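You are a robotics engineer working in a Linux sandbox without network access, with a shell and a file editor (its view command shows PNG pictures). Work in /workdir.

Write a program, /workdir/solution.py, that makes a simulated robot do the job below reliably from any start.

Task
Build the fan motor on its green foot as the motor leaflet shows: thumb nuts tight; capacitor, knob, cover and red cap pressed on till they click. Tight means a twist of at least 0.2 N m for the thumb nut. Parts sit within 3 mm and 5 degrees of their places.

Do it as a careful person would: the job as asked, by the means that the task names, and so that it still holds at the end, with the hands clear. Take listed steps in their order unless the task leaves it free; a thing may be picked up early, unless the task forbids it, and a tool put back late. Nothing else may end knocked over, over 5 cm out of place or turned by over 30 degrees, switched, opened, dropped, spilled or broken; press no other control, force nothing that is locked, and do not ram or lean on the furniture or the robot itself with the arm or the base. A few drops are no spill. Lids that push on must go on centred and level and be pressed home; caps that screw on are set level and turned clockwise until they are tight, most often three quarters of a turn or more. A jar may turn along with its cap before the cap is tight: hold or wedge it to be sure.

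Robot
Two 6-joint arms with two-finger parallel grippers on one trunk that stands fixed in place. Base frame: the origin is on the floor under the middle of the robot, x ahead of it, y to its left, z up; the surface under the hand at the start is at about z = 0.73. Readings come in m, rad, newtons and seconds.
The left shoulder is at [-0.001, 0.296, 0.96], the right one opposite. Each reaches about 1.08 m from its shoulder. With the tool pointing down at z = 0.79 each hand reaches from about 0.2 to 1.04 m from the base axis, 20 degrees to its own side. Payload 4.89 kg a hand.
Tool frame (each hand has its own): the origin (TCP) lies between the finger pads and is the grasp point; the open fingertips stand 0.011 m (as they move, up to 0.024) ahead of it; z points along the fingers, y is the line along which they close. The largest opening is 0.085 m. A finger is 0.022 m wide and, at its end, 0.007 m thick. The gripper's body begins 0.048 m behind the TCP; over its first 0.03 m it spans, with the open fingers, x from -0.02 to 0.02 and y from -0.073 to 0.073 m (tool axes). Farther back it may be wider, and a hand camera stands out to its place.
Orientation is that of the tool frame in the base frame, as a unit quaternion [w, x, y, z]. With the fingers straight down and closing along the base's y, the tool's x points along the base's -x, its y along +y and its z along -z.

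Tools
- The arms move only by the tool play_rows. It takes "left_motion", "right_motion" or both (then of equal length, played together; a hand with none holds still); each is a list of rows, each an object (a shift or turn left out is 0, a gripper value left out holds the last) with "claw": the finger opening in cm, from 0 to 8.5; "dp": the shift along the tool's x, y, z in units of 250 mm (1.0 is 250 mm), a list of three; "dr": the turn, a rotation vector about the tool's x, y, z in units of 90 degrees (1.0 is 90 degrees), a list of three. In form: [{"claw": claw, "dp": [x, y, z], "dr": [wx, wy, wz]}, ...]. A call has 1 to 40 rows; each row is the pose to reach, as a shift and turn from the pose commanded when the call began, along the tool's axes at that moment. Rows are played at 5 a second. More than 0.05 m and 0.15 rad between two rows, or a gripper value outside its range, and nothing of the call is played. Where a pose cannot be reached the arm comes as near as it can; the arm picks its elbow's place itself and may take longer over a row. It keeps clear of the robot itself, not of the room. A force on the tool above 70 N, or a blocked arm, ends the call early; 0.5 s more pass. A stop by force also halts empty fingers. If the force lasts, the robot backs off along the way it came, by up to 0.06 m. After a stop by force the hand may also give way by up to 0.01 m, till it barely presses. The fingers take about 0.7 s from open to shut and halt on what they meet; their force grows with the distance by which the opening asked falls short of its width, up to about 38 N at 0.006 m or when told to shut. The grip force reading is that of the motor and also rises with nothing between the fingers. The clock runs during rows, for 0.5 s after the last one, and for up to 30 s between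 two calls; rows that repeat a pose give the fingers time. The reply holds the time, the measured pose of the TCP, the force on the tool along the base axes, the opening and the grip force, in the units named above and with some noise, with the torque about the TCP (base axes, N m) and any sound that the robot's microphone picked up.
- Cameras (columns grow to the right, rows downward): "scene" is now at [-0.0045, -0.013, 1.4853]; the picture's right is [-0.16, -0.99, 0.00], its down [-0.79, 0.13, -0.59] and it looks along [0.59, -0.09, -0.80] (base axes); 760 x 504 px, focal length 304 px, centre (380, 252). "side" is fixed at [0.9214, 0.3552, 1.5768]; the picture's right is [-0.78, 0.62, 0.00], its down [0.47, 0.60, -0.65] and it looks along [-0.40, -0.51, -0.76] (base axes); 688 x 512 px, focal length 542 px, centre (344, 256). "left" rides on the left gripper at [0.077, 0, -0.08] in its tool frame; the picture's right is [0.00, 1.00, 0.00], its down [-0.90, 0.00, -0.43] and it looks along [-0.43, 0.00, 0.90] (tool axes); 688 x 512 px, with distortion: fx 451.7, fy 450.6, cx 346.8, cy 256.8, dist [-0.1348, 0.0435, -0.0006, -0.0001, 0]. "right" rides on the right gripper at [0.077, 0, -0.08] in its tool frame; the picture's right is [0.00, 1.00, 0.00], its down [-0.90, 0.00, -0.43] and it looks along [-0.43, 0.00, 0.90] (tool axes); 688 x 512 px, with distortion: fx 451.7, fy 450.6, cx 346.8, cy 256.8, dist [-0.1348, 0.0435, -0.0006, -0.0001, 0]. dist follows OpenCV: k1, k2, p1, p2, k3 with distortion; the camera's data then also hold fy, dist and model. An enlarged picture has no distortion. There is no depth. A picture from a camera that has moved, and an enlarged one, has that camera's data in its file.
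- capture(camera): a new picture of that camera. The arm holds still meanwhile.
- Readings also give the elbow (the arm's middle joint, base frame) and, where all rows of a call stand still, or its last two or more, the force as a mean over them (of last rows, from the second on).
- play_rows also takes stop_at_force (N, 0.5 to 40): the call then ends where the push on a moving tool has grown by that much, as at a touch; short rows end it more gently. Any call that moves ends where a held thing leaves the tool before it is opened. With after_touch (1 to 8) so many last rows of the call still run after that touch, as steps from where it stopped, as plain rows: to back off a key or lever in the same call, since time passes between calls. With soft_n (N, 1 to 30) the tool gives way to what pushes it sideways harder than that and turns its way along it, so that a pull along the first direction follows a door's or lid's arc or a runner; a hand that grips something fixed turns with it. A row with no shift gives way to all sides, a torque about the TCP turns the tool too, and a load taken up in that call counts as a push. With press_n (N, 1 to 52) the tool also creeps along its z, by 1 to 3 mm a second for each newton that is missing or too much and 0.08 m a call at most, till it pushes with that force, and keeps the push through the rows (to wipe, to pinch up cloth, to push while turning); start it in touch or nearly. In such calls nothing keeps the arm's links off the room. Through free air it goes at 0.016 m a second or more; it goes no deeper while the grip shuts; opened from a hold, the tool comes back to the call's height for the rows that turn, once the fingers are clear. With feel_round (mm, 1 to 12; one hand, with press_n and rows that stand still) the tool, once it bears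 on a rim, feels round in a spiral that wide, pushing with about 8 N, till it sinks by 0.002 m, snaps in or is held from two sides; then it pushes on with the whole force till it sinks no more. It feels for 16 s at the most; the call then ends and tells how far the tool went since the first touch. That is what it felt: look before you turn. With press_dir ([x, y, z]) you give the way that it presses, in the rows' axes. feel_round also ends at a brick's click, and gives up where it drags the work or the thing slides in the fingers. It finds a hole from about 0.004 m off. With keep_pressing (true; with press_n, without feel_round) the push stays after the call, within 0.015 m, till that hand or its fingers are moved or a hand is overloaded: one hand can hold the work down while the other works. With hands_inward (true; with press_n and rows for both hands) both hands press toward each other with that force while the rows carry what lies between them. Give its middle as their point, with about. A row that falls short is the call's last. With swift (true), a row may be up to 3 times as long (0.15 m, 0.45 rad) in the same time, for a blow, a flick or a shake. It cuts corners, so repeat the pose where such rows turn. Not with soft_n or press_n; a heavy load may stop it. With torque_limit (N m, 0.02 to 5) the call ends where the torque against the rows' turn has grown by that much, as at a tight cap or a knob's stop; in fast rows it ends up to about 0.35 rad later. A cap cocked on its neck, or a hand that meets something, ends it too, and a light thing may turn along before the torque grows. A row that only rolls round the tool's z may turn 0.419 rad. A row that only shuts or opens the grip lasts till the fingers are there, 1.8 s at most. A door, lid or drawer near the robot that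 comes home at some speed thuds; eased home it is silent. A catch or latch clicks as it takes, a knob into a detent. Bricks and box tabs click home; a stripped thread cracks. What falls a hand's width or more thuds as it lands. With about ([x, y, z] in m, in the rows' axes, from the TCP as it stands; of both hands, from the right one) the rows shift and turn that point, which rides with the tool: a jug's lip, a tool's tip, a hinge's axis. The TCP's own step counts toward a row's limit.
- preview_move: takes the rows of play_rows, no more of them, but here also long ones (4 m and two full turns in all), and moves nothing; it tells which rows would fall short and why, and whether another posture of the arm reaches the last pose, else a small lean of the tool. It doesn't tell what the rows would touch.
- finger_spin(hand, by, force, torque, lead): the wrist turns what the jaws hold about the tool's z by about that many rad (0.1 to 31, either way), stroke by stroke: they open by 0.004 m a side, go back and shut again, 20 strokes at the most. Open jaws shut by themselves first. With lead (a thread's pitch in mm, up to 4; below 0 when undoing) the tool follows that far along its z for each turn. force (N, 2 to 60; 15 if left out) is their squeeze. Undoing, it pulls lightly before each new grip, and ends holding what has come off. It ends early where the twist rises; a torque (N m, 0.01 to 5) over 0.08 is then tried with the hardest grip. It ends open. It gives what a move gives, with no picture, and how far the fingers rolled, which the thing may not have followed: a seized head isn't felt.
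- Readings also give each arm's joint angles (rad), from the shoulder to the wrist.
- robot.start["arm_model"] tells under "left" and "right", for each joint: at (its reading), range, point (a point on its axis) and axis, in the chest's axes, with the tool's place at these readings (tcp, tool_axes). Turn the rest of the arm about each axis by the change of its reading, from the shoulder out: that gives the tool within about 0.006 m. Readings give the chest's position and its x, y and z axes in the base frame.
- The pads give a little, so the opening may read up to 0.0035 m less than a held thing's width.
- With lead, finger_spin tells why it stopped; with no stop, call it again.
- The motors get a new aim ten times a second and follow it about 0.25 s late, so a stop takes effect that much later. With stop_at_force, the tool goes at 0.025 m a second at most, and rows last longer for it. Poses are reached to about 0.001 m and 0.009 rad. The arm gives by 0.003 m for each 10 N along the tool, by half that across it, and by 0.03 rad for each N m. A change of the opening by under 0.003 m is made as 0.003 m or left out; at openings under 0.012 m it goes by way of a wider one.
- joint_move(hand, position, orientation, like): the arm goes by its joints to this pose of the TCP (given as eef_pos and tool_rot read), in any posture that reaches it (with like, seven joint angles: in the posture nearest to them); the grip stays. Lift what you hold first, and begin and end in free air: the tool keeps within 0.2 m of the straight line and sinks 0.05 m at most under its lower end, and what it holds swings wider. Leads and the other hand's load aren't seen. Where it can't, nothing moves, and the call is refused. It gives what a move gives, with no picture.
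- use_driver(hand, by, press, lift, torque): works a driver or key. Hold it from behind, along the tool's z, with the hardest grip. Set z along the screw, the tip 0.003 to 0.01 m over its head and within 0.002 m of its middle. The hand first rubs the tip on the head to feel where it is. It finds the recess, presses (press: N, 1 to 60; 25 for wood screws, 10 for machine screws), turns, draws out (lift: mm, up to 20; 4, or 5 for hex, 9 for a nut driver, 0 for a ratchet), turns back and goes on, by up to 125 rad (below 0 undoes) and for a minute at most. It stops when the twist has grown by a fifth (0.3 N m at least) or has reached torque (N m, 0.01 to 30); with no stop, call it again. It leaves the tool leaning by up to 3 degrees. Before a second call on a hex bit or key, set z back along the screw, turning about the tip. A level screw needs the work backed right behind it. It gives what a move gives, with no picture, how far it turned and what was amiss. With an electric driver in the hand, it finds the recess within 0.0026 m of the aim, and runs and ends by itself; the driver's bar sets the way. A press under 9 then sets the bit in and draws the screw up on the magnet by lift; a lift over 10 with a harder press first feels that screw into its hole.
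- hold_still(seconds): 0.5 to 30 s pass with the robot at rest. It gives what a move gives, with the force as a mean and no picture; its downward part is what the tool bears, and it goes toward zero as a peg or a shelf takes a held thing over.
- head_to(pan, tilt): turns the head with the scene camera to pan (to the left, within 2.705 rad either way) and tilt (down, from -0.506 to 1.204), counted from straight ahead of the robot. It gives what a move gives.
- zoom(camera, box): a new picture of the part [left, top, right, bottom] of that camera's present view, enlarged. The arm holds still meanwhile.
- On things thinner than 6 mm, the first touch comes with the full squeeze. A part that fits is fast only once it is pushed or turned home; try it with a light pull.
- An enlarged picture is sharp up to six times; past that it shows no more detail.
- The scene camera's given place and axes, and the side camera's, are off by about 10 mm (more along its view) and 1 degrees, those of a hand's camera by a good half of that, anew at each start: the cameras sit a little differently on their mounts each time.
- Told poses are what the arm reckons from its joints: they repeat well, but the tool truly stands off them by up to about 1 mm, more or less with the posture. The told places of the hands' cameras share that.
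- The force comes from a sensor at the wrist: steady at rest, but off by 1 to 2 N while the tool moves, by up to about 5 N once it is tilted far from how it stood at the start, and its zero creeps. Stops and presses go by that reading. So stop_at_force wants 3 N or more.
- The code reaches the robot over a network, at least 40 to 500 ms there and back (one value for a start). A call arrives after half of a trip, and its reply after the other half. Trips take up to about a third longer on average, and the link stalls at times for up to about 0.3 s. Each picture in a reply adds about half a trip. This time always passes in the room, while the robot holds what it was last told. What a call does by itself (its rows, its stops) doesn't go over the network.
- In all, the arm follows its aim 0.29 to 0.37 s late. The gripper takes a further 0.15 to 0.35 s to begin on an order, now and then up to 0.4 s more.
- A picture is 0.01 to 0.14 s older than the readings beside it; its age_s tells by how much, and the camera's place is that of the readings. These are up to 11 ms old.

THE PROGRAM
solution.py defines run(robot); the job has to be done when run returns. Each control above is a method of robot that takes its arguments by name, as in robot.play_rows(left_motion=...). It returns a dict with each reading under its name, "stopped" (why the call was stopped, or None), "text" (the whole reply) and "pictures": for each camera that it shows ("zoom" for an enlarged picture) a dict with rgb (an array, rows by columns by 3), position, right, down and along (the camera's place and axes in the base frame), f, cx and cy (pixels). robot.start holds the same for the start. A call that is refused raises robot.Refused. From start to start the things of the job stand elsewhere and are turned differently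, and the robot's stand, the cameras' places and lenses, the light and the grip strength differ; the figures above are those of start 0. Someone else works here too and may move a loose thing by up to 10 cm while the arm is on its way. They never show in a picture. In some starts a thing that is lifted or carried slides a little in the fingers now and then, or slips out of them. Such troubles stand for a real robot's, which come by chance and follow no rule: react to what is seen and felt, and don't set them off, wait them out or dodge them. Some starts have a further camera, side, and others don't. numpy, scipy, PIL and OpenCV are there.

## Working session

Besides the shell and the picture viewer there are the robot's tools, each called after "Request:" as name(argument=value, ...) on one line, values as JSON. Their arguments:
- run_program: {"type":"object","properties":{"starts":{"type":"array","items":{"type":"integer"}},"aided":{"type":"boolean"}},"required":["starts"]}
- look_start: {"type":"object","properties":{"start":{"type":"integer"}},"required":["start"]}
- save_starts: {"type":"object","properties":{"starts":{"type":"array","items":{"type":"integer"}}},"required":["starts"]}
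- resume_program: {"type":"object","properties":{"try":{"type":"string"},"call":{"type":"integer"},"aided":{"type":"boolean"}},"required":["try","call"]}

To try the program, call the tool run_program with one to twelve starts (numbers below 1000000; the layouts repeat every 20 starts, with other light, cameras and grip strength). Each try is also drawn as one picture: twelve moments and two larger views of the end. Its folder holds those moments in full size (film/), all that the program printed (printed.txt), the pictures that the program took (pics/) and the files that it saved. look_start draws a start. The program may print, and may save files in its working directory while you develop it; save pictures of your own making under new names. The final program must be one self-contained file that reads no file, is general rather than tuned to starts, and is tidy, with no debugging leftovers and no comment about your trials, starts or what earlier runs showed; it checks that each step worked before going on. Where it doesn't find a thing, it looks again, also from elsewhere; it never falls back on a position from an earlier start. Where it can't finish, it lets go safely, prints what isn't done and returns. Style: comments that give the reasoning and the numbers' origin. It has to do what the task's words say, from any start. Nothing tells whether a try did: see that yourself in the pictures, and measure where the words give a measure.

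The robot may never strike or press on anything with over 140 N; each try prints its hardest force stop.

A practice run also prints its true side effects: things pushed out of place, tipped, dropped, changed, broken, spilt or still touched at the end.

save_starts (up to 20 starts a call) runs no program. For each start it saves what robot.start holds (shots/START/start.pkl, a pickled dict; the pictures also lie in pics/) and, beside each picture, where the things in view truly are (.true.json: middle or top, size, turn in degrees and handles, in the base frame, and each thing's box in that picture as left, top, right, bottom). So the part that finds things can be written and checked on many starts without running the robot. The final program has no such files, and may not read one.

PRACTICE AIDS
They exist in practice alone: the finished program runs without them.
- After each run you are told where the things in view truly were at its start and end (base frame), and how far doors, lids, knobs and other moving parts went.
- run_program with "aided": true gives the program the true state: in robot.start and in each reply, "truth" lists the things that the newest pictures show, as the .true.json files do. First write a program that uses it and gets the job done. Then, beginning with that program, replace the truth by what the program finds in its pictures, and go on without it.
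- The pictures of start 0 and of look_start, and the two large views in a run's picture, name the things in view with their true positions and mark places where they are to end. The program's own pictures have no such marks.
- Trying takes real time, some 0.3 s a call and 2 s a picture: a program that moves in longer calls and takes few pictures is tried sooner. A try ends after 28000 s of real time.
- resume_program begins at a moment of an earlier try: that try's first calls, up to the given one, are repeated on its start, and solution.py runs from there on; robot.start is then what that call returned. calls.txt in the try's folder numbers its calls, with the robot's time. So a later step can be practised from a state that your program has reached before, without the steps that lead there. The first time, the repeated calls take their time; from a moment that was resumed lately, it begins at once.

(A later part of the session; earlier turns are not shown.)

Request:
run_program(starts=[51,52,57,21,24,25,27,28,29,33])

```text
start 51: the program ran to its end; ended at 1658 s after 1042 calls; force stops 0; side effects: motor block was pushed out of place; picture: runs/024_start51/film.png
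truly, at the start (base frame, m): black end shield middle [0.392, 0.017, 0.742], turned -95.0 degrees; ball bearing middle [0.698, -0.046, 0.735], turned 95.0 degrees; wound stator middle [0.404, 0.157, 0.751], turned 164.0 degrees; rotor middle [0.777, 0.049, 0.751], turned 108.0 degrees; shaft sleeve middle [0.353, -0.309, 0.735], turned -68.0 degrees; ball bearing middle [0.383, -0.064, 0.735], turned -90.0 degrees; silver end shield middle [0.591, 0.16, 0.751], turned 3.0 degrees; dust collar middle [0.403, -0.266, 0.734], turned -23.0 degrees; fan wheel middle [0.722, 0.166, 0.74], turned 179.0 degrees; terminal block middle [0.499, -0.447, 0.748], turned -73.0 degrees; thumb nut middle [0.641, -0.27, 0.747], turned -101.0 degrees; thumb nut middle [0.66, -0.381, 0.747], turned -68.0 degrees; thumb nut middle [0.657, -0.165, 0.737], turned -95.0 degrees; thumb nut middle [0.608, -0.496, 0.737], turned -120.0 degrees; shaft cap middle [0.717, -0.145, 0.736], turned -29.0 degrees; capacitor middle [0.676, -0.476, 0.742], turned 67.0 degrees
truly, at the end (base frame, m): black end shield middle [0.56, -0.06, 0.768], turned -90.0 degrees; ball bearing middle [0.56, -0.06, 0.766], turned 95.0 degrees; wound stator middle [0.561, -0.06, 0.789], turned 90.0 degrees; rotor middle [0.561, -0.06, 0.814], turned -155.0 degrees; shaft sleeve middle [0.56, -0.059, 0.809], turned -23.0 degrees; ball bearing middle [0.561, -0.06, 0.819], turned -75.0 degrees; silver end shield middle [0.561, -0.06, 0.819], turned 0.0 degrees; dust collar middle [0.561, -0.059, 0.844], turned -52.0 degrees; fan wheel middle [0.559, -0.057, 0.858], turned 125.0 degrees; terminal block middle [0.534, -0.158, 0.754], turned 90.0 degrees; thumb nut middle [0.527, -0.093, 0.837], turned -116.0 degrees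; thumb nut middle [0.527, -0.027, 0.837], turned -97.0 degrees; thumb nut middle [0.593, -0.027, 0.837], turned -138.0 degrees; thumb nut middle [0.593, -0.093, 0.837], turned -100.0 degrees; shaft cap middle [0.561, -0.06, 0.875], turned -14.0 degrees; capacitor middle [0.588, -0.134, 0.772], turned 151.0 degrees
Setback: the fingers met something on their way to the rotor.
Setback: the rotor is not in the fingers.
Setback: the rotor is not in the fingers.
Setback: the silver end shield was not as it had been seen.
The fan motor is built.

start 52: the program ran to its end; ended at 1312 s after 909 calls; force stops 0; side effects: none; picture: runs/024_start52/film.png
truly, at the start (base frame, m): black end shield middle [0.378, 0.036, 0.742], turned -98.0 degrees; ball bearing middle [0.324, -0.119, 0.735], turned -81.0 degrees; wound stator middle [0.325, 0.169, 0.751], turned 1.0 degrees; rotor middle [0.51, 0.089, 0.751], turned -98.0 degrees; shaft sleeve middle [0.463, -0.27, 0.745], turned 104.0 degrees; ball bearing middle [0.399, -0.38, 0.745], turned 17.0 degrees; silver end shield middle [0.487, 0.148, 0.751], turned 177.0 degrees; dust collar middle [0.323, -0.386, 0.734], turned 64.0 degrees; fan wheel middle [0.663, 0.186, 0.74], turned 72.0 degrees; terminal block middle [0.402, -0.124, 0.738], turned 60.0 degrees; thumb nut middle [0.543, -0.316, 0.747], turned -107.0 degrees; thumb nut middle [0.669, -0.323, 0.737], turned -57.0 degrees; thumb nut middle [0.402, -0.211, 0.737], turned -73.0 degrees; thumb nut middle [0.33, -0.302, 0.737], turned -161.0 degrees; shaft cap middle [0.586, -0.434, 0.746], turned -170.0 degrees; capacitor middle [0.546, -0.466, 0.749], turned 8.0 degrees
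truly, at the end (base frame, m): black end shield middle [0.51, -0.06, 0.768], turned 180.0 degrees; ball bearing middle [0.511, -0.059, 0.766], turned -51.0 degrees; wound stator middle [0.511, -0.06, 0.789], turned -90.0 degrees; rotor middle [0.511, -0.059, 0.814], turned 19.0 degrees; shaft sleeve middle [0.511, -0.059, 0.809], turned 133.0 degrees; ball bearing middle [0.511, -0.059, 0.819], turned 46.0 degrees; silver end shield middle [0.511, -0.06, 0.819], turned -180.0 degrees; dust collar middle [0.511, -0.059, 0.844], turned 94.0 degrees; fan wheel middle [0.513, -0.056, 0.858], turned 54.0 degrees; terminal block middle [0.484, -0.158, 0.754], turned 90.0 degrees; thumb nut middle [0.477, -0.093, 0.837], turned -44.0 degrees; thumb nut middle [0.543, -0.093, 0.837], turned -11.0 degrees; thumb nut middle [0.543, -0.027, 0.837], turned -49.0 degrees; thumb nut middle [0.477, -0.027, 0.837], turned 129.0 degrees; shaft cap middle [0.511, -0.059, 0.875], turned -155.0 degrees; capacitor middle [0.538, -0.134, 0.772], turned 120.0 degrees
Setback: the thumb nut is not in the fingers.
Setback: the thumb nut is not in the fingers.
The fan motor is built.

start 57: the program ran to its end; ended at 1247 s after 880 calls; force stops 0; side effects: none; picture: runs/024_start57/film.png
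truly, at the start (base frame, m): black end shield middle [0.423, 0.17, 0.742], turned 63.0 degrees; ball bearing middle [0.446, -0.022, 0.735], turned -10.0 degrees; wound stator middle [0.39, 0.31, 0.751], turned 177.0 degrees; rotor middle [0.592, 0.203, 0.792], turned 31.0 degrees; shaft sleeve middle [0.691, -0.219, 0.735], turned -74.0 degrees; ball bearing middle [0.687, -0.024, 0.735], turned -65.0 degrees; silver end shield middle [0.495, 0.304, 0.751], turned -85.0 degrees; dust collar middle [0.657, 0.058, 0.734], turned -124.0 degrees; fan wheel middle [0.625, 0.322, 0.74], turned -85.0 degrees; terminal block middle [0.4, -0.187, 0.738], turned -123.0 degrees; thumb nut middle [0.461, -0.211, 0.747], turned 90.0 degrees; thumb nut middle [0.395, 0.068, 0.737], turned 109.0 degrees; thumb nut middle [0.761, -0.329, 0.737], turned 131.0 degrees; thumb nut middle [0.555, -0.213, 0.747], turned 141.0 degrees; shaft cap middle [0.511, -0.378, 0.736], turned 33.0 degrees; capacitor middle [0.543, -0.333, 0.742], turned -88.0 degrees
truly, at the end (base frame, m): black end shield middle [0.561, 0.09, 0.768], turned 0.0 degrees; ball bearing middle [0.561, 0.091, 0.766], turned -25.0 degrees; wound stator middle [0.561, 0.09, 0.789], turned 90.0 degrees; rotor middle [0.561, 0.09, 0.814], turned 31.0 degrees; shaft sleeve middle [0.561, 0.091, 0.809], turned -30.0 degrees; ball bearing middle [0.561, 0.09, 0.819], turned -50.0 degrees; silver end shield middle [0.56, 0.09, 0.819], turned -90.0 degrees; dust collar middle [0.561, 0.09, 0.844], turned 132.0 degrees; fan wheel middle [0.561, 0.087, 0.858], turned -90.0 degrees; terminal block middle [0.534, -0.008, 0.754], turned -90.0 degrees; thumb nut middle [0.527, 0.123, 0.837], turned 82.0 degrees; thumb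 nut middle [0.593, 0.123, 0.837], turned 82.0 degrees; thumb nut middle [0.593, 0.057, 0.837], turned 84.0 degrees; thumb nut middle [0.527, 0.057, 0.837], turned 115.0 degrees; shaft cap middle [0.561, 0.09, 0.875], turned 25.0 degrees; capacitor middle [0.588, 0.016, 0.772], turned -121.0 degrees
Setback: the red cap was not as it had been seen.
The fan motor is built.

start 21: the program ran to its end; ended at 2895 s after 2152 calls; force stops 0; side effects: none; picture: runs/024_start21/film.png
truly, at the start (base frame, m): black end shield middle [0.254, 0.227, 0.742], turned -99.0 degrees; ball bearing middle [0.304, -0.234, 0.745], turned 108.0 degrees; wound stator middle [0.266, 0.073, 0.751], turned 49.0 degrees; rotor middle [0.269, 0.321, 0.792], turned 141.0 degrees; shaft sleeve middle [0.326, -0.151, 0.745], turned 101.0 degrees; ball bearing middle [0.283, -0.036, 0.735], turned 140.0 degrees; silver end shield middle [0.395, 0.23, 0.751], turned 102.0 degrees; dust collar middle [0.544, -0.037, 0.734], turned 50.0 degrees; fan wheel middle [0.579, 0.343, 0.74], turned -167.0 degrees; terminal block middle [0.539, -0.224, 0.744], turned -44.0 degrees; thumb nut middle [0.34, -0.08, 0.742], turned -1.0 degrees; thumb nut middle [0.521, -0.273, 0.747], turned -67.0 degrees; thumb nut middle [0.326, -0.291, 0.747], turned -122.0 degrees; thumb nut middle [0.551, 0.128, 0.737], turned -88.0 degrees; shaft cap middle [0.567, 0.085, 0.736], turned -66.0 degrees; capacitor middle [0.242, -0.307, 0.742], turned 157.0 degrees
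truly, at the end (base frame, m): black end shield middle [0.41, 0.09, 0.768], turned -179.0 degrees; ball bearing middle [0.41, 0.09, 0.819], turned 140.0 degrees; wound stator middle [0.409, 0.09, 0.789], turned 0.0 degrees; rotor middle [0.41, 0.09, 0.814], turned -132.0 degrees; shaft sleeve middle [0.41, 0.09, 0.809], turned 133.0 degrees; ball bearing middle [0.41, 0.09, 0.766], turned 171.0 degrees; silver end shield middle [0.364, 0.109, 0.809], turned -157.0 degrees; dust collar middle [0.544, -0.037, 0.734], turned 50.0 degrees; fan wheel middle [0.579, 0.343, 0.74], turned -167.0 degrees; terminal block middle [0.539, -0.224, 0.744], turned -44.0 degrees; thumb nut middle [0.34, -0.08, 0.742], turned -1.0 degrees; thumb nut middle [0.521, -0.273, 0.747], turned -67.0 degrees; thumb nut middle [0.326, -0.291, 0.747], turned -122.0 degrees; thumb nut middle [0.551, 0.128, 0.737], turned -88.0 degrees; shaft cap middle [0.567, 0.085, 0.736], turned -66.0 degrees; capacitor middle [0.242, -0.307, 0.742], turned 157.0 degrees
Setback: the silver end shield is not in the fingers.
Setback: no silver end shield was found.
Setback: no silver end shield was found.
Setback: no silver end shield was found.
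Setback: no silver end shield was found.
Setback: no silver end shield was found.
    views.append(arm.look(at, radius))
                 ~~~~~~~~^^^^^^^^^^^^
  File "solution.py", line 908, in look
    shot = self.robot.zoom(camera=self.side, box=[int(v) for v in (*low, *high)])['pictures']['zoom']
           ~~~~~~~~~~~~~~~^^^^^^^^^^^^^^^^^^^^^^^^^^^^^^^^^^^^^^^^^^^^^^^^^^^^^^^
  File "solution.py", line 2420, in call
    if t - T0 > OPT.get('cap', 4500): raise RuntimeError('dev cap')
                                      ^^^^^^^^^^^^^^^^^^^^^^^^^^^^^
RuntimeError: dev cap

start 24: the program ran to its end; ended at 1138 s after 813 calls; force stops 0; side effects: none; picture: runs/024_start24/film.png
truly, at the start (base frame, m): black end shield middle [0.424, -0.055, 0.742], turned -12.0 degrees; ball bearing middle [0.449, -0.185, 0.735], turned 133.0 degrees; wound stator middle [0.411, 0.075, 0.751], turned 74.0 degrees; rotor middle [0.677, -0.045, 0.792], turned -2.0 degrees; shaft sleeve middle [0.393, -0.244, 0.735], turned 143.0 degrees; ball bearing middle [0.514, 0.037, 0.735], turned -79.0 degrees; silver end shield middle [0.525, 0.165, 0.751], turned -85.0 degrees; dust collar middle [0.387, -0.152, 0.734], turned -32.0 degrees; fan wheel middle [0.668, 0.175, 0.74], turned -88.0 degrees; terminal block middle [0.535, -0.453, 0.748], turned 80.0 degrees; thumb nut middle [0.641, -0.323, 0.747], turned 144.0 degrees; thumb nut middle [0.492, -0.267, 0.747], turned -71.0 degrees; thumb nut middle [0.37, -0.455, 0.737], turned -27.0 degrees; thumb nut middle [0.603, -0.266, 0.747], turned 162.0 degrees; shaft cap middle [0.793, -0.407, 0.736], turned -4.0 degrees; capacitor middle [0.706, -0.441, 0.742], turned 17.0 degrees
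truly, at the end (base frame, m): black end shield middle [0.561, -0.06, 0.768], turned 0.0 degrees; ball bearing middle [0.56, -0.06, 0.819], turned 117.0 degrees; wound stator middle [0.561, -0.06, 0.789], turned 0.0 degrees; rotor middle [0.56, -0.06, 0.814], turned 13.0 degrees; shaft sleeve middle [0.56, -0.06, 0.809], turned 144.0 degrees; ball bearing middle [0.56, -0.06, 0.766], turned -139.0 degrees; silver end shield middle [0.561, -0.06, 0.819], turned -90.0 degrees; dust collar middle [0.56, -0.06, 0.844], turned -16.0 degrees; fan wheel middle [0.56, -0.064, 0.858], turned -90.0 degrees; terminal block middle [0.534, -0.157, 0.754], turned -90.0 degrees; thumb nut middle [0.527, -0.027, 0.837], turned -175.0 degrees; thumb nut middle [0.527, -0.093, 0.837], turned -76.0 degrees; thumb nut middle [0.593, -0.093, 0.837], turned -36.0 degrees; thumb nut middle [0.593, -0.027, 0.837], turned 142.0 degrees; shaft cap middle [0.56, -0.06, 0.875], turned 45.0 degrees; capacitor middle [0.588, -0.134, 0.772], turned 150.0 degrees
Setback: the bearing is not in the fingers.
The fan motor is built.

start 25: the program ran to its end; ended at 1464 s after 837 calls; force stops 0; side effects: none; picture: runs/024_start25/film.png
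truly, at the start (base frame, m): black end shield middle [0.439, 0.205, 0.742], turned -101.0 degrees; ball bearing middle [0.703, -0.02, 0.735], turned 113.0 degrees; wound stator middle [0.424, 0.33, 0.751], turned -82.0 degrees; rotor middle [0.559, 0.212, 0.792], turned -64.0 degrees; shaft sleeve middle [0.378, -0.299, 0.735], turned -5.0 degrees; ball bearing middle [0.836, -0.244, 0.735], turned -117.0 degrees; silver end shield middle [0.597, 0.332, 0.751], turned 29.0 degrees; dust collar middle [0.684, 0.056, 0.734], turned 38.0 degrees; fan wheel middle [0.749, 0.332, 0.74], turned 0.0 degrees; terminal block middle [0.762, -0.236, 0.738], turned 50.0 degrees; thumb nut middle [0.392, -0.22, 0.737], turned 163.0 degrees; thumb nut middle [0.424, 0.044, 0.737], turned 44.0 degrees; thumb nut middle [0.453, -0.286, 0.747], turned 78.0 degrees; thumb nut middle [0.368, -0.067, 0.737], turned -157.0 degrees; shaft cap middle [0.416, 0.123, 0.736], turned 160.0 degrees; capacitor middle [0.497, -0.133, 0.752], turned -63.0 degrees
truly, at the end (base frame, m): black end shield middle [0.56, 0.09, 0.768], turned 180.0 degrees; ball bearing middle [0.56, 0.089, 0.766], turned 116.0 degrees; wound stator middle [0.561, 0.09, 0.789], turned 180.0 degrees; rotor middle [0.561, 0.089, 0.814], turned -79.0 degrees; shaft sleeve middle [0.561, 0.089, 0.809], turned 39.0 degrees; ball bearing middle [0.561, 0.089, 0.819], turned -117.0 degrees; silver end shield middle [0.56, 0.09, 0.819], turned 89.0 degrees; dust collar middle [0.561, 0.089, 0.844], turned 38.0 degrees; fan wheel middle [0.564, 0.088, 0.858], turned -18.0 degrees; terminal block middle [0.534, -0.008, 0.754], turned 90.0 degrees; thumb nut middle [0.527, 0.123, 0.837], turned 104.0 degrees; thumb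 nut middle [0.593, 0.123, 0.837], turned 22.0 degrees; thumb nut middle [0.593, 0.057, 0.837], turned 69.0 degrees; thumb nut middle [0.527, 0.057, 0.837], turned -134.0 degrees; shaft cap middle [0.561, 0.089, 0.875], turned 175.0 degrees; capacitor middle [0.588, 0.015, 0.772], turned 164.0 degrees
Setback: the bearing was not as it had been seen.
Setback: the silver end shield is not in the fingers.
The fan motor is built.

start 27: the program ran to its end; ended at 1502 s after 862 calls; force stops 0; side effects: none; picture: runs/024_start27/film.png
truly, at the start (base frame, m): black end shield middle [0.358, 0.045, 0.742], turned 52.0 degrees; ball bearing middle [0.345, -0.154, 0.735], turned -115.0 degrees; wound stator middle [0.346, 0.225, 0.751], turned -83.0 degrees; rotor middle [0.626, 0.057, 0.803], turned -97.0 degrees; shaft sleeve middle [0.699, -0.438, 0.735], turned 88.0 degrees; ball bearing middle [0.592, -0.188, 0.744], turned 107.0 degrees; silver end shield middle [0.459, 0.181, 0.751], turned 2.0 degrees; dust collar middle [0.47, -0.455, 0.734], turned 132.0 degrees; fan wheel middle [0.702, 0.173, 0.74], turned -86.0 degrees; terminal block middle [0.317, -0.077, 0.738], turned 18.0 degrees; thumb nut middle [0.331, -0.255, 0.737], turned 106.0 degrees; thumb nut middle [0.506, -0.335, 0.747], turned -98.0 degrees; thumb nut middle [0.413, -0.152, 0.737], turned 148.0 degrees; thumb nut middle [0.457, -0.353, 0.747], turned 74.0 degrees; shaft cap middle [0.664, -0.173, 0.736], turned 173.0 degrees; capacitor middle [0.653, -0.066, 0.742], turned -77.0 degrees
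truly, at the end (base frame, m): black end shield middle [0.51, -0.009, 0.768], turned 90.0 degrees; ball bearing middle [0.51, -0.009, 0.819], turned -100.0 degrees; wound stator middle [0.511, -0.009, 0.789], turned 180.0 degrees; rotor middle [0.51, -0.009, 0.814], turned -97.0 degrees; shaft sleeve middle [0.51, -0.009, 0.809], turned 148.0 degrees; ball bearing middle [0.51, -0.009, 0.766], turned -167.0 degrees; silver end shield middle [0.51, -0.009, 0.819], turned 0.0 degrees; dust collar middle [0.47, -0.455, 0.734], turned 132.0 degrees; fan wheel middle [0.702, 0.173, 0.74], turned -86.0 degrees; terminal block middle [0.317, -0.077, 0.738], turned 18.0 degrees; thumb nut middle [0.477, -0.043, 0.837], turned 147.0 degrees; thumb nut middle [0.477, 0.023, 0.837], turned -135.0 degrees; thumb nut middle [0.543, 0.023, 0.837], turned 145.0 degrees; thumb nut middle [0.543, -0.043, 0.837], turned 49.0 degrees; shaft cap middle [0.664, -0.173, 0.736], turned 173.0 degrees; capacitor middle [0.653, -0.066, 0.742], turned -77.0 degrees
Setback: the black end shield was not as it had been seen.
Setback: no way was found to take the knob.
Setback: the knob was not as it had been seen.
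Setback: no way was found to take the knob.
Setback: the knob was not as it had been seen.
Setback: the knob was not as it had been seen.
Setback: the knob was not as it had been seen.
Setback: no way was found to take the knob.
Stopped: the knob could not be built in. Not built in: knob, capacitor, terminal block, cover, collar, fan, red cap.

start 28: the program ran to its end; ended at 2011 s after 1421 calls; force stops 0; side effects: none; picture: runs/024_start28/film.png
truly, at the start (base frame, m): black end shield middle [0.272, 0.133, 0.742], turned -80.0 degrees; ball bearing middle [0.228, -0.315, 0.735], turned -157.0 degrees; wound stator middle [0.264, 0.274, 0.751], turned -84.0 degrees; rotor middle [0.594, 0.152, 0.751], turned 24.0 degrees; shaft sleeve middle [0.195, 0.044, 0.735], turned -11.0 degrees; ball bearing middle [0.355, -0.152, 0.745], turned -105.0 degrees; silver end shield middle [0.379, 0.259, 0.751], turned -101.0 degrees; dust collar middle [0.648, -0.208, 0.734], turned -59.0 degrees; fan wheel middle [0.51, 0.312, 0.74], turned -90.0 degrees; terminal block middle [0.396, -0.361, 0.738], turned 134.0 degrees; thumb nut middle [0.238, -0.025, 0.737], turned 92.0 degrees; thumb nut middle [0.226, -0.138, 0.737], turned 30.0 degrees; thumb nut middle [0.268, 0.044, 0.737], turned 127.0 degrees; thumb nut middle [0.539, 0.001, 0.737], turned -111.0 degrees; shaft cap middle [0.457, -0.1, 0.746], turned -156.0 degrees; capacitor middle [0.543, -0.28, 0.748], turned -117.0 degrees
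truly, at the end (base frame, m): black end shield middle [0.41, 0.09, 0.768], turned 180.0 degrees; ball bearing middle [0.41, 0.09, 0.766], turned 15.0 degrees; wound stator middle [0.41, 0.09, 0.789], turned 180.0 degrees; rotor middle [0.41, 0.091, 0.814], turned 95.0 degrees; shaft sleeve middle [0.41, 0.091, 0.809], turned -146.0 degrees; ball bearing middle [0.41, 0.09, 0.819], turned 12.0 degrees; silver end shield middle [0.41, 0.09, 0.819], turned -90.0 degrees; dust collar middle [0.41, 0.091, 0.844], turned -13.0 degrees; fan wheel middle [0.407, 0.09, 0.858], turned -162.0 degrees; terminal block middle [0.384, -0.008, 0.754], turned -90.0 degrees; thumb nut middle [0.377, 0.123, 0.837], turned 48.0 degrees; thumb nut middle [0.443, 0.057, 0.837], turned 19.0 degrees; thumb nut middle [0.443, 0.123, 0.837], turned 66.0 degrees; thumb nut middle [0.377, 0.057, 0.837], turned -111.0 degrees; shaft cap middle [0.41, 0.091, 0.875], turned -110.0 degrees; capacitor middle [0.438, 0.015, 0.772], turned -173.0 degrees
Setback: the bearing is not in the fingers.
Setback: no bearing was found.
Setback: the bearing is not in the fingers.
Setback: the fingers met something on their way to the bearing.
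Setback: the terminal block is not in the fingers.
Setback: the terminal block was not as it had been seen.
The fan motor is built.

start 29: the program ran to its end; ended at 1310 s after 832 calls; force stops 0; side effects: none; picture: runs/024_start29/film.png
truly, at the start (base frame, m): black end shield middle [0.475, 0.082, 0.742], turned 149.0 degrees; ball bearing middle [0.775, -0.336, 0.735], turned -137.0 degrees; wound stator middle [0.449, 0.206, 0.751], turned -166.0 degrees; rotor middle [0.743, -0.14, 0.792], turned -26.0 degrees; shaft sleeve middle [0.416, -0.063, 0.735], turned 104.0 degrees; ball bearing middle [0.429, -0.274, 0.735], turned 156.0 degrees; silver end shield middle [0.563, 0.204, 0.751], turned -8.0 degrees; dust collar middle [0.493, -0.032, 0.734], turned -59.0 degrees; fan wheel middle [0.7, 0.235, 0.74], turned 88.0 degrees; terminal block middle [0.648, -0.381, 0.748], turned -121.0 degrees; thumb nut middle [0.445, -0.108, 0.737], turned -22.0 degrees; thumb nut middle [0.777, -0.418, 0.737], turned 76.0 degrees; thumb nut middle [0.621, -0.183, 0.741], turned 48.0 degrees; thumb nut middle [0.561, -0.202, 0.747], turned 110.0 degrees; shaft cap middle [0.421, -0.325, 0.736], turned -5.0 degrees; capacitor middle [0.452, -0.158, 0.742], turned -102.0 degrees
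truly, at the end (base frame, m): black end shield middle [0.61, -0.009, 0.768], turned 90.0 degrees; ball bearing middle [0.61, -0.01, 0.819], turned -107.0 degrees; wound stator middle [0.611, -0.01, 0.789], turned 180.0 degrees; rotor middle [0.61, -0.01, 0.814], turned -12.0 degrees; shaft sleeve middle [0.61, -0.01, 0.809], turned 120.0 degrees; ball bearing middle [0.61, -0.01, 0.766], turned -176.0 degrees; silver end shield middle [0.61, -0.009, 0.819], turned 0.0 degrees; dust collar middle [0.61, -0.01, 0.844], turned -58.0 degrees; fan wheel middle [0.612, -0.008, 0.858], turned 54.0 degrees; terminal block middle [0.584, -0.108, 0.754], turned -90.0 degrees; thumb nut middle [0.577, -0.043, 0.837], turned -72.0 degrees; thumb nut middle [0.643, -0.043, 0.837], turned 55.0 degrees; thumb nut middle [0.643, 0.023, 0.837], turned -61.0 degrees; thumb nut middle [0.577, 0.023, 0.837], turned 23.0 degrees; shaft cap middle [0.61, -0.01, 0.875], turned 25.0 degrees; capacitor middle [0.638, -0.084, 0.772], turned 135.0 degrees
The fan motor is built.

start 33: the program ran to its end; ended at 1222 s after 864 calls; force stops 0; side effects: none; picture: runs/024_start33/film.png
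truly, at the start (base frame, m): black end shield middle [0.498, 0.218, 0.742], turned 64.0 degrees; ball bearing middle [0.672, -0.207, 0.745], turned 65.0 degrees; wound stator middle [0.612, 0.235, 0.751], turned -91.0 degrees; rotor middle [0.869, 0.18, 0.767], turned 147.0 degrees; shaft sleeve middle [0.585, -0.208, 0.745], turned -168.0 degrees; ball bearing middle [0.918, -0.244, 0.735], turned 155.0 degrees; silver end shield middle [0.793, 0.03, 0.751], turned 104.0 degrees; dust collar middle [0.492, 0.06, 0.734], turned 10.0 degrees; fan wheel middle [0.755, 0.294, 0.74], turned -94.0 degrees; terminal block middle [0.476, -0.07, 0.738], turned -131.0 degrees; thumb nut middle [0.688, -0.283, 0.747], turned 16.0 degrees; thumb nut middle [0.779, -0.273, 0.747], turned -117.0 degrees; thumb nut middle [0.739, -0.168, 0.747], turned 144.0 degrees; thumb nut middle [0.549, 0.007, 0.737], turned -170.0 degrees; shaft cap middle [0.792, -0.06, 0.736], turned -50.0 degrees; capacitor middle [0.723, -0.338, 0.742], turned -120.0 degrees
truly, at the end (base frame, m): black end shield middle [0.66, 0.09, 0.768], turned 90.0 degrees; ball bearing middle [0.66, 0.09, 0.766], turned 80.0 degrees; wound stator middle [0.661, 0.09, 0.789], turned 0.0 degrees; rotor middle [0.66, 0.09, 0.814], turned 180.0 degrees; shaft sleeve middle [0.66, 0.09, 0.809], turned -108.0 degrees; ball bearing middle [0.66, 0.09, 0.819], turned -175.0 degrees; silver end shield middle [0.66, 0.091, 0.819], turned 90.0 degrees; dust collar middle [0.66, 0.09, 0.844], turned 26.0 degrees; fan wheel middle [0.66, 0.087, 0.858], turned -90.0 degrees; terminal block middle [0.634, -0.008, 0.754], turned -90.0 degrees; thumb nut middle [0.627, 0.123, 0.837], turned -6.0 degrees; thumb nut middle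 [0.693, 0.057, 0.837], turned -155.0 degrees; thumb nut middle [0.627, 0.057, 0.837], turned 151.0 degrees; thumb nut middle [0.693, 0.123, 0.837], turned 165.0 degrees; shaft cap middle [0.66, 0.09, 0.875], turned -34.0 degrees; capacitor middle [0.688, 0.016, 0.772], turned 141.0 degrees
The fan motor is built.
```

```bash
cd /workdir; cp -r src dev/src_ctx7b; W=165 dev/lg 24.51 "PLAN.*rotor" 60 | grep -v "^dump\|^    put"
```

```text
PLAN stage rotor right lean 111 width 43.5 cost 1.58 tip 38.1 crowd 1.07 0.00 doubt 0.0
    take [746.25  43.44 767.48] lean [ -6.69 -23.54] yaw 20.8 
hover: merit 0.91 colour 0.98 flip [123] moved [ 0.04 -0.01  0.2 ] [718.63  30.06 751.93] lean [-28.3   85.61] yaw -161.7
blocked [-0.87  0.27  1.78]
examine rotor 4 [777.97  49.68 751.75] [(253, 0.78, '[777.95  49.69 751.49]', 90), (253, 0.78, '[777.95  49.69 751.48]', 90), (-87, 0.38, '[779.01  54.2  759.09]', 7
SETBACK the fingers met something on their way to the rotor
PLAN stage rotor left lean 90 width 11.8 cost 1.97 tip 65.5 crowd 0.51 0.00 doubt 0.0
    take [777.31  61.17 770.95] lean [-28.48  -9.44] yaw -161.7 
hover: merit 1.08 colour 0.99 flip [143] moved [0.34 0.78 0.  ] [718.97  30.81 751.73] lean [-28.45  85.36] yaw -161.6
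at grasp: err [ 0.45 -0.17 -0.03]
SETBACK the rotor is not in the fingers
examine rotor 4 [777.82  49.82 751.75] [(377, 0.95, '[788.2   47.58 751.46]', 90), (377, 0.95, '[788.2   47.58 751.46]', 90), (242, 0.78, '[738.9   30.41 751.27]', 9
PLAN stage rotor left lean 90 width 11.8 cost 1.97 tip 65.5 crowd 0.66 0.00 doubt 0.0
    take [787.36  59.05 770.95] lean [-28.32  -9.91] yaw 19.3 
hover: merit 0.88 colour 0.98 flip [111] moved [-0.34  0.69  0.06] [728.86  27.64 751.78] lean [-29.58  85.03] yaw -160.8
at grasp: err [ 0.15 -0.07  0.07]
SETBACK the rotor is not in the fingers
examine rotor 3 [788.47  48.49 751.78] [(218, 0.87, '[804.84  41.52 751.17]', 90), (217, 0.87, '[804.84  41.52 751.17]', 90), (130, 0.69, '[752.85  29.93 753.35]', 8
PLAN stage rotor left lean 90 width 11.8 cost 3.71 tip 127.5 crowd 0.20 0.00 doubt 0.0
    take [865.71  66.86 770.95] lean [-29.24  -6.7 ] yaw 12.9 
hover: merit 0.98 colour 0.98 flip [90] moved [-0.21  0.67  0.04] [743.71  28.22 751.77] lean [-19.96  87.77] yaw -167.2
at grasp: err [-0.04 -0.05 -0.81]
in hand: merit 0.09 [0.05 0.09 0.06 0.09 0.07 0.08] shift [ 3.73 -0.3   3.12] turn [-0.06 14.36  0.98]
examine rotor 4 [460.03 150.37 742.85] [(-99, 0.11, '[489.19 129.97 804.2 ]', 157), (-99, 0.1, '[495.29 114.86 826.29]', 91), (-99, 0.1, '[490.79 119.06 817.1 ]', 12
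examine rotor 4 [575.1  109.66 750.26] [(344, 0.91, '[573.89 110.13 751.1 ]', 90), (344, 0.91, '[573.89 110.13 751.09]', 90), (-99, 0.19, '[611.79  77.79 832.98]', 8
PLAN stage rotor right lean 90 width 11.8 cost 2.30 tip 122.5 crowd 0.00 0.00 doubt 0.0
    take [520.04 136.58 768.42] lean [-0.  0.] yaw -26.2 
AIM off right [ 2.24 -3.23 -4.68] [8. 2. 6.]
hover: merit 0.95 colour 1.00 flip [106] moved [-0.49  0.5  -0.08] [629.5   83.07 751.64] lean [-39.63 -80.77] yaw -26.1
at grasp: err [ 0.33 -0.7   0.38]
in hand: merit 0.57 [0.14 0.36 0.57 0.29 0.18 0.17] shift [-2.19  0.26 -1.77] turn [ 0.28 -7.01  3.67]
examine rotor 4 [400.1   60.07 744.09] [(277, 0.82, '[397.57  63.84 752.01]', 90), (277, 0.82, '[397.57  63.84 752.01]', 90), (105, 0.62, '[438.77  95.85 752.23]', 9
PLAN build rotor left lean -36 width 11.8 cost 0.62 tip 72.6 crowd 0.00 0.00 doubt 0.0
    take [373.75  45.35 759.68] lean [ 33.4  -43.03] yaw -142.2 
hover: merit 1.06 colour 1.00 flip [179] moved [-0.15 -0.62 -0.05] [446.8  101.54 751.68] lean [ 55.1  -71.11] yaw 37.8
at grasp: err [-0.02  0.09 -0.05]
in hand: merit 1.04 [1.04 0.93 0.93 0.94 0.93 0.5 ] shift [-0.13 -0.14 -0.27] turn [ 0.06 -0.18 -0.28]
foot: support 0.53 shift [-0.83  0.15 -0.37] now [559.87 -59.39 729.99] lean [-0. -0.] yaw 0.0
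mate: support 0.57 top moved [ 0.53 -0.24  0.12] off [ 0.53 -0.24 57.52]
down [0. 0.]: height 1.07 off [ 0.88 -0.58] force [-0.9  0.8 -2.5]
after: merit 1.30 rel. seat [-0.49 -0.73  0.01] tilt 0.5
== state 4 after call 409 t=746.0 real 1431 cpu 383 281 198
PLAN build sleeve left lean -0 width 19.6 cost 0.15 tip 5.5 crowd 0.00 0.28 doubt 0.0
    take [ 352.91 -309.82  760.03] lean [-0.  0.] yaw -60.0 
hover: merit 1.00 colour 0.95 flip [70] moved [0.67 1.01 0.01] [ 353.58 -308.81  730.01] lean [-0.   -0.01] yaw -0.0
at grasp: err [-0.03  0.08  0.11]
```

View /workdir/runs/024_start51/film.png

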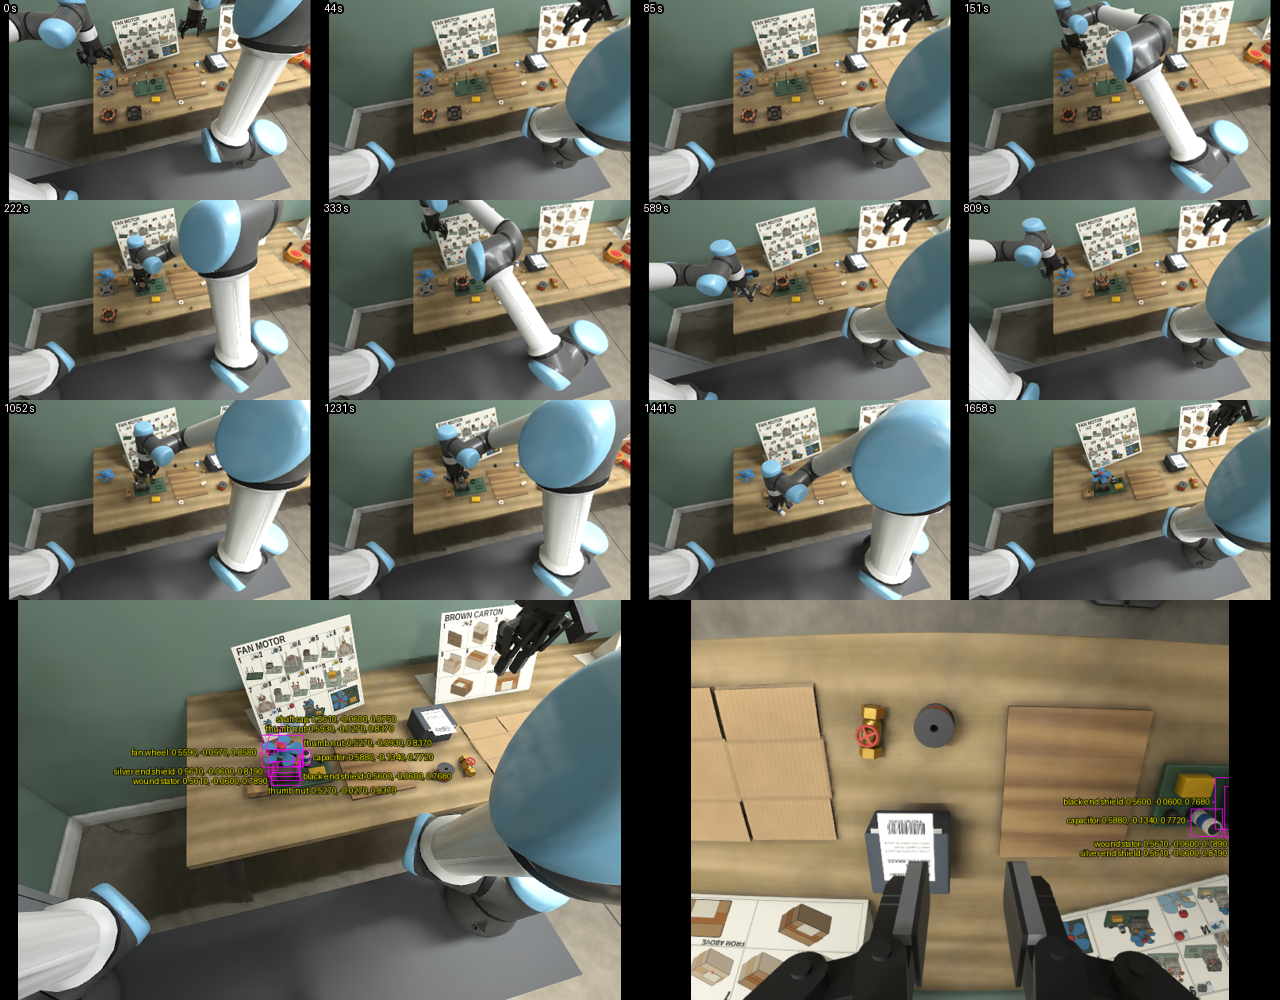

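```bash
cd /workdir && LG=1 W=175 dev/lg 24.51 "PLAN.*rotor" 330 | grep -v "zoom\|preview\|fall short\|claw=8.50\|^dump\|^examine\|^    " | sed 's/\[[0-9]*s +[0-9.]*\] play_rows//' | head -48
```

```text
PLAN stage rotor right lean 111 width 43.5 cost 1.58 tip 38.1 crowd 1.07 0.00 doubt 0.0
#168  {} R n=19 claw=5.15 t=297.9 p=[724.   49.2 816.9] f=[0.4, 1.5, 0.1] tq=[-0.16, 0.09, -0.1] w=51.2 g=0.0
hover: merit 0.91 colour 0.98 flip [123] moved [ 0.04 -0.01  0.2 ] [718.63  30.06 751.93] lean [-28.3   85.61] yaw -161.7
#170  {} R n=2 claw=-1.00 t=299.4 p=[730.1  47.8 804.3] f=[0.5, 1.7, 0.6] tq=[-0.18, 0.15, -0.12] w=51.2 g=0.0
#171  {'stop_at_force': 6.0} R n=2 claw=-1.00 t=302.1 p=[745.2  43.5 769.4] f=[0.4, 1.7, 0.8] tq=[-0.18, 0.14, -0.11] w=51.2 g=0.1
blocked [-0.87  0.27  1.78]
#172  {} R n=5 claw=-1.00 t=303.9 p=[724.1  50.2 820.2] f=[0.7, 1.3, -0.4] tq=[-0.16, 0.12, -0.09] w=51.2 g=0.0
SETBACK the fingers met something on their way to the rotor
#190  {} R n=29 claw=-1.00 t=339.9 p=[ 417.5 -517.  1154.7] f=[0.7, 0.9, 0.0] tq=[-0.13, 0.1, 0.01] w=85.2 g=0.1
PLAN stage rotor left lean 90 width 11.8 cost 1.97 tip 65.5 crowd 0.51 0.00 doubt 0.0
#204  {} L n=29 claw=1.88 t=371.1 p=[769.6  88.6 848.2] f=[-1.3, -0.4, -0.2] tq=[0.05, -0.22, 0.14] w=18.7 g=0.2
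#205  {'stop_at_force': 6.0} L n=2 claw=-1.00 t=373.2 p=[768.8  88.8 819.7] f=[-1.3, -0.7, 0.3] tq=[0.12, -0.21, 0.17] w=18.7 g=0.1
hover: merit 1.08 colour 0.99 flip [143] moved [0.34 0.78 0.  ] [718.97  30.81 751.73] lean [-28.45  85.36] yaw -161.6
#207  {} L n=2 claw=-1.00 t=374.7 p=[770.3  80.5 806.4] f=[-1.1, 0.0, -0.2] tq=[0.01, -0.18, 0.14] w=18.7 g=0.1
#208  {'stop_at_force': 6.0} L n=2 claw=-1.00 t=377.3 p=[778.3  62.1 770.8] f=[-1.2, -0.2, -0.1] tq=[0.03, -0.19, 0.15] w=18.7 g=0.2
at grasp: err [ 0.45 -0.17 -0.03]
#209  {} L n=2 claw=0.00 t=378.9 p=[778.5  62.  771.2] f=[-0.5, -1.5, 1.0] tq=[-0.01, -0.18, 0.21] w=11.5 g=42.8
#210  {'stop_at_force': 12.0} L n=1 claw=-1.00 t=380.0 p=[777.9  61.8 777.5] f=[-1.9, 0.8, -2.7] tq=[0.11, -0.22, 0.09] w=11.2 g=42.7
#211  {} L n=3 claw=-1.00 t=381.1 p=[777.9  61.7 796.3] f=[-1.5, -0.4, -0.4] tq=[0.05, -0.26, 0.15] w=0.0 g=34.0
SETBACK the rotor is not in the fingers
#212  {} L n=2 claw=1.88 t=382.9 p=[777.9  61.8 796.2] f=[-1.5, -0.6, -0.4] tq=[0.08, -0.26, 0.16] w=18.7 g=0.0
#213  {} L n=4 claw=-1.00 t=384.5 p=[777.8  62.  836.2] f=[-1.2, -0.4, -0.8] tq=[0.02, -0.21, 0.13] w=18.7 g=0.1
PLAN stage rotor left lean 90 width 11.8 cost 1.97 tip 65.5 crowd 0.66 0.00 doubt 0.0
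#242  {} L n=17 claw=1.88 t=457.4 p=[778.   85.8 869.9] f=[-0.6, -0.4, -0.1] tq=[0.05, -0.13, 0.12] w=18.7 g=0.1
#243  {'stop_at_force': 6.0} L n=3 claw=-1.00 t=460.4 p=[778.5  85.8 820. ] f=[-1.4, -0.6, -0.2] tq=[0.09, -0.21, 0.17] w=18.7 g=0.0
hover: merit 0.88 colour 0.98 flip [111] moved [-0.34  0.69  0.06] [728.86  27.64 751.78] lean [-29.58  85.03] yaw -160.8
#245  {} L n=2 claw=-1.00 t=461.9 p=[779.9  79.1 806.6] f=[-1.1, -0.3, -0.1] tq=[0.06, -0.17, 0.14] w=18.7 g=0.0
#246  {'stop_at_force': 6.0} L n=2 claw=-1.00 t=464.5 p=[787.5  59.8 770.9] f=[-1.2, -0.3, -0.6] tq=[0.02, -0.2, 0.15] w=18.7 g=0.0
at grasp: err [ 0.15 -0.07  0.07]
#247  {} L n=2 claw=0.00 t=466.0 p=[787.5  59.9 771. ] f=[-1.2, -0.5, -0.1] tq=[0.03, -0.16, 0.18] w=11.5 g=43.2
#248  {'stop_at_force': 12.0} L n=1 claw=-1.00 t=467.1 p=[787.9  60.  777.9] f=[-2.6, 0.3, -2.5] tq=[0.18, -0.26, 0.13] w=11.2 g=42.8
#249  {} L n=3 claw=-1.00 t=468.3 p=[788.   60.3 796.7] f=[-1.3, -0.9, -0.8] tq=[0.08, -0.22, 0.16] w=0.0 g=34.8
SETBACK the rotor is not in the fingers
#250  {} L n=2 claw=1.88 t=470.1 p=[788.   60.  796.5] f=[-1.2, -0.9, -0.9] tq=[0.06, -0.21, 0.14] w=18.7 g=0.1
#251  {} L n=4 claw=-1.00 t=471.7 p=[788.1  60.  836.8] f=[-1.5, -0.6, -0.5] tq=[0.06, -0.24, 0.15] w=18.7 g=0.1
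PLAN stage rotor left lean 90 width 11.8 cost 3.71 tip 127.5 crowd 0.20 0.00 doubt 0.0
#275  {} L n=18 claw=1.88 t=531.4 p=[859.8  94.5 986.6] f=[-1.6, -0.4, -0.8] tq=[0.01, -0.26, 0.17] w=19.2 g=0.1
#276  {'stop_at_force': 6.0} L n=5 claw=-1.00 t=539.0 p=[859.7  94.3 820. ] f=[-1.3, -0.7, -0.1] tq=[0.09, -0.21, 0.18] w=19.2 g=0.0
hover: merit 0.98 colour 0.98 flip [90] moved [-0.21  0.67  0.04] [743.71  28.22 751.77] lean [-19.96  87.77] yaw -167.2
#278  {} L n=2 claw=-1.00 t=540.4 p=[861.   87.  806.8] f=[-1.2, -0.8, 0.1] tq=[0.13, -0.2, 0.17] w=19.2 g=0.0
#279  {'stop_at_force': 6.0} L n=2 claw=-1.00 t=543.1 p=[865.8  67.5 770. ] f=[-1.6, -0.7, -0.1] tq=[0.11, -0.24, 0.19] w=19.2 g=0.1
at grasp: err [-0.04 -0.05 -0.81]
#280  {} L n=2 claw=0.00 t=544.6 p=[866.   67.5 770.2] f=[-1.3, -0.7, -0.3] tq=[0.1, -0.22, 0.17] w=11.5 g=42.5
#281  {'stop_at_force': 12.0} L n=1 claw=-1.00 t=545.7 p=[865.5  67.7 778.6] f=[-2.0, 0.3, -2.0] tq=[0.13, -0.33, 0.04] w=11.5 g=42.1
#282  {} L n=3 claw=-1.00 t=547.1 p=[866.   67.9 795.5] f=[-2.8, 0.2, -2.9] tq=[0.17, -0.39, 0.05] w=11.5 g=42.7
#284  {} L n=22 claw=-1.00 t=552.4 p=[525.6 141.6 805. ] f=[-3.4, -1.4, 3.2] tq=[0.07, -0.2, 0.03] w=11.5 g=43.4
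#285  {'stop_at_force': 6.0} L n=2 claw=-1.00 t=553.8 p=[525.5 141.4 795.6] f=[-3.7, -1.5, 3.2] tq=[-0.05, -0.25, 0.01] w=11.5 g=42.3
in hand: merit 0.09 [0.05 0.09 0.06 0.09 0.07 0.08] shift [ 3.73 -0.3   3.12] turn [-0.06 14.36  0.98]
```

```bash
cd /workdir && W=200 dev/lg 24.27 "PLAN.*knob\|SETBACK no way" 5 >/dev/null; W=220 dev/lg 24.27 "== state 11" 50 | grep -v "^dump\|^    put"; grep -m1 -A22 "^stock" runs/024_start27/log.txt | grep -i "knob\|stock"
```

```text
== state 11 after call 709 t=1189.1 real 2658 cpu 231 284 188
AIM off right [-0.01  0.11 -0.48] [ -2.73  -5.26 -20.28]
examine knob 4 [538.65 -83.77 753.81] [(47, 0.64, '[538.25 -85.72 757.49]', 0), (37, 0.63, '[538.54 -84.79 755.83]', 0), (37, 0.63, '[538.61 -84.77 755.84]', 0)]
SETBACK no way was found to take the knob
PLAN stage knob right lean 39 width 24.4 cost 2.69 tip 14.4 crowd 3.22 0.00 doubt 0.0
    take [545.17 -87.54 782.96] lean [10.18 38.79] yaw -14.7 
hover: merit 0.32 colour 0.98 flip [16] moved [ 0.   -0.24  0.  ] [538.25 -85.96 749.99] lean [0. 0.] yaw 0.3
examine knob 4 [538.25 -85.72 757.49] [(49, 0.65, '[538.04 -85.75 757.54]', 0), (47, 0.65, '[538.08 -85.81 757.48]', 0), (34, 0.6, '[539.56 -84.35 761.02]', 40)]
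SETBACK the knob was not as it had been seen
examine knob 4 [538.04 -85.75 757.54] [(49, 0.64, '[538.12 -85.61 757.85]', 0), (40, 0.64, '[537.71 -84.67 760.27]', 37), (40, 0.6, '[539.55 -85.11 756.63]', 0)]
SETBACK no way was found to take the knob
PLAN stage knob right lean 39 width 24.4 cost 2.69 tip 14.4 crowd 2.10 0.00 doubt 0.0
    take [545.02 -87.5  783.32] lean [10.59 38.68] yaw -15.3 
hover: merit 0.32 colour 0.98 flip [16] moved [ 0.09 -0.2  -0.  ] [538.21 -85.81 750.35] lean [-0.  0.] yaw -0.3
examine knob 4 [538.12 -85.61 757.85] [(49, 0.64, '[537.97 -85.69 757.69]', 0), (49, 0.65, '[538.   -85.67 757.75]', 0), (39, 0.64, '[537.48 -84.65 760.52]', 37)]
SETBACK the knob was not as it had been seen
PLAN stage knob right lean 31 width 24.4 cost 2.69 tip 14.4 crowd 3.11 0.00 doubt 0.0
    take [534.73 -92.07 783.16] lean [ 35.78 -18.12] yaw 63.1 
hover: merit 0.57 colour 0.94 flip [25] moved [-3.96 -7.72 -0.1 ] [534.   -93.41 750.09] lean [-0.    0.01] yaw -161.9
examine knob 4 [537.97 -85.69 757.69] [(47, 0.64, '[538.26 -85.83 757.54]', 0), (38, 0.6, '[538.77 -84.28 761.7 ]', 41), (32, 0.63, '[538.22 -84.73 759.6 ]', 33)]
SETBACK the knob was not as it had been seen
PLAN stage knob right lean 39 width 24.4 cost 2.69 tip 14.4 crowd 2.64 0.00 doubt 0.0
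    take [545.17 -87.7  783.  ] lean [10.49 38.71] yaw 164.8 
hover: merit 0.06 colour 1.00 flip [-14] moved [0.45 1.55 0.  ] [538.71 -84.28 750.04] lean [-0. -0.] yaw -0.2
examine knob 4 [538.26 -85.83 757.54] [(52, 0.65, '[538.14 -85.99 757.67]', 13), (37, 0.63, '[537.68 -84.66 760.15]', 35), (34, 0.64, '[537.65 -84.73 760.27]', 36)]
SETBACK the knob was not as it had been seen
examine knob 4 [538.14 -85.99 757.67] [(45, 0.59, '[539.35 -85.21 756.96]', 0), (42, 0.65, '[537.75 -84.58 760.58]', 36), (37, 0.62, '[538.83 -84.9  755.97]', 0)]
SETBACK no way was found to take the knob
stock: missing ['bearing', 'knob'] awk: warning: escape sequence `\|' treated as plain `|'
```

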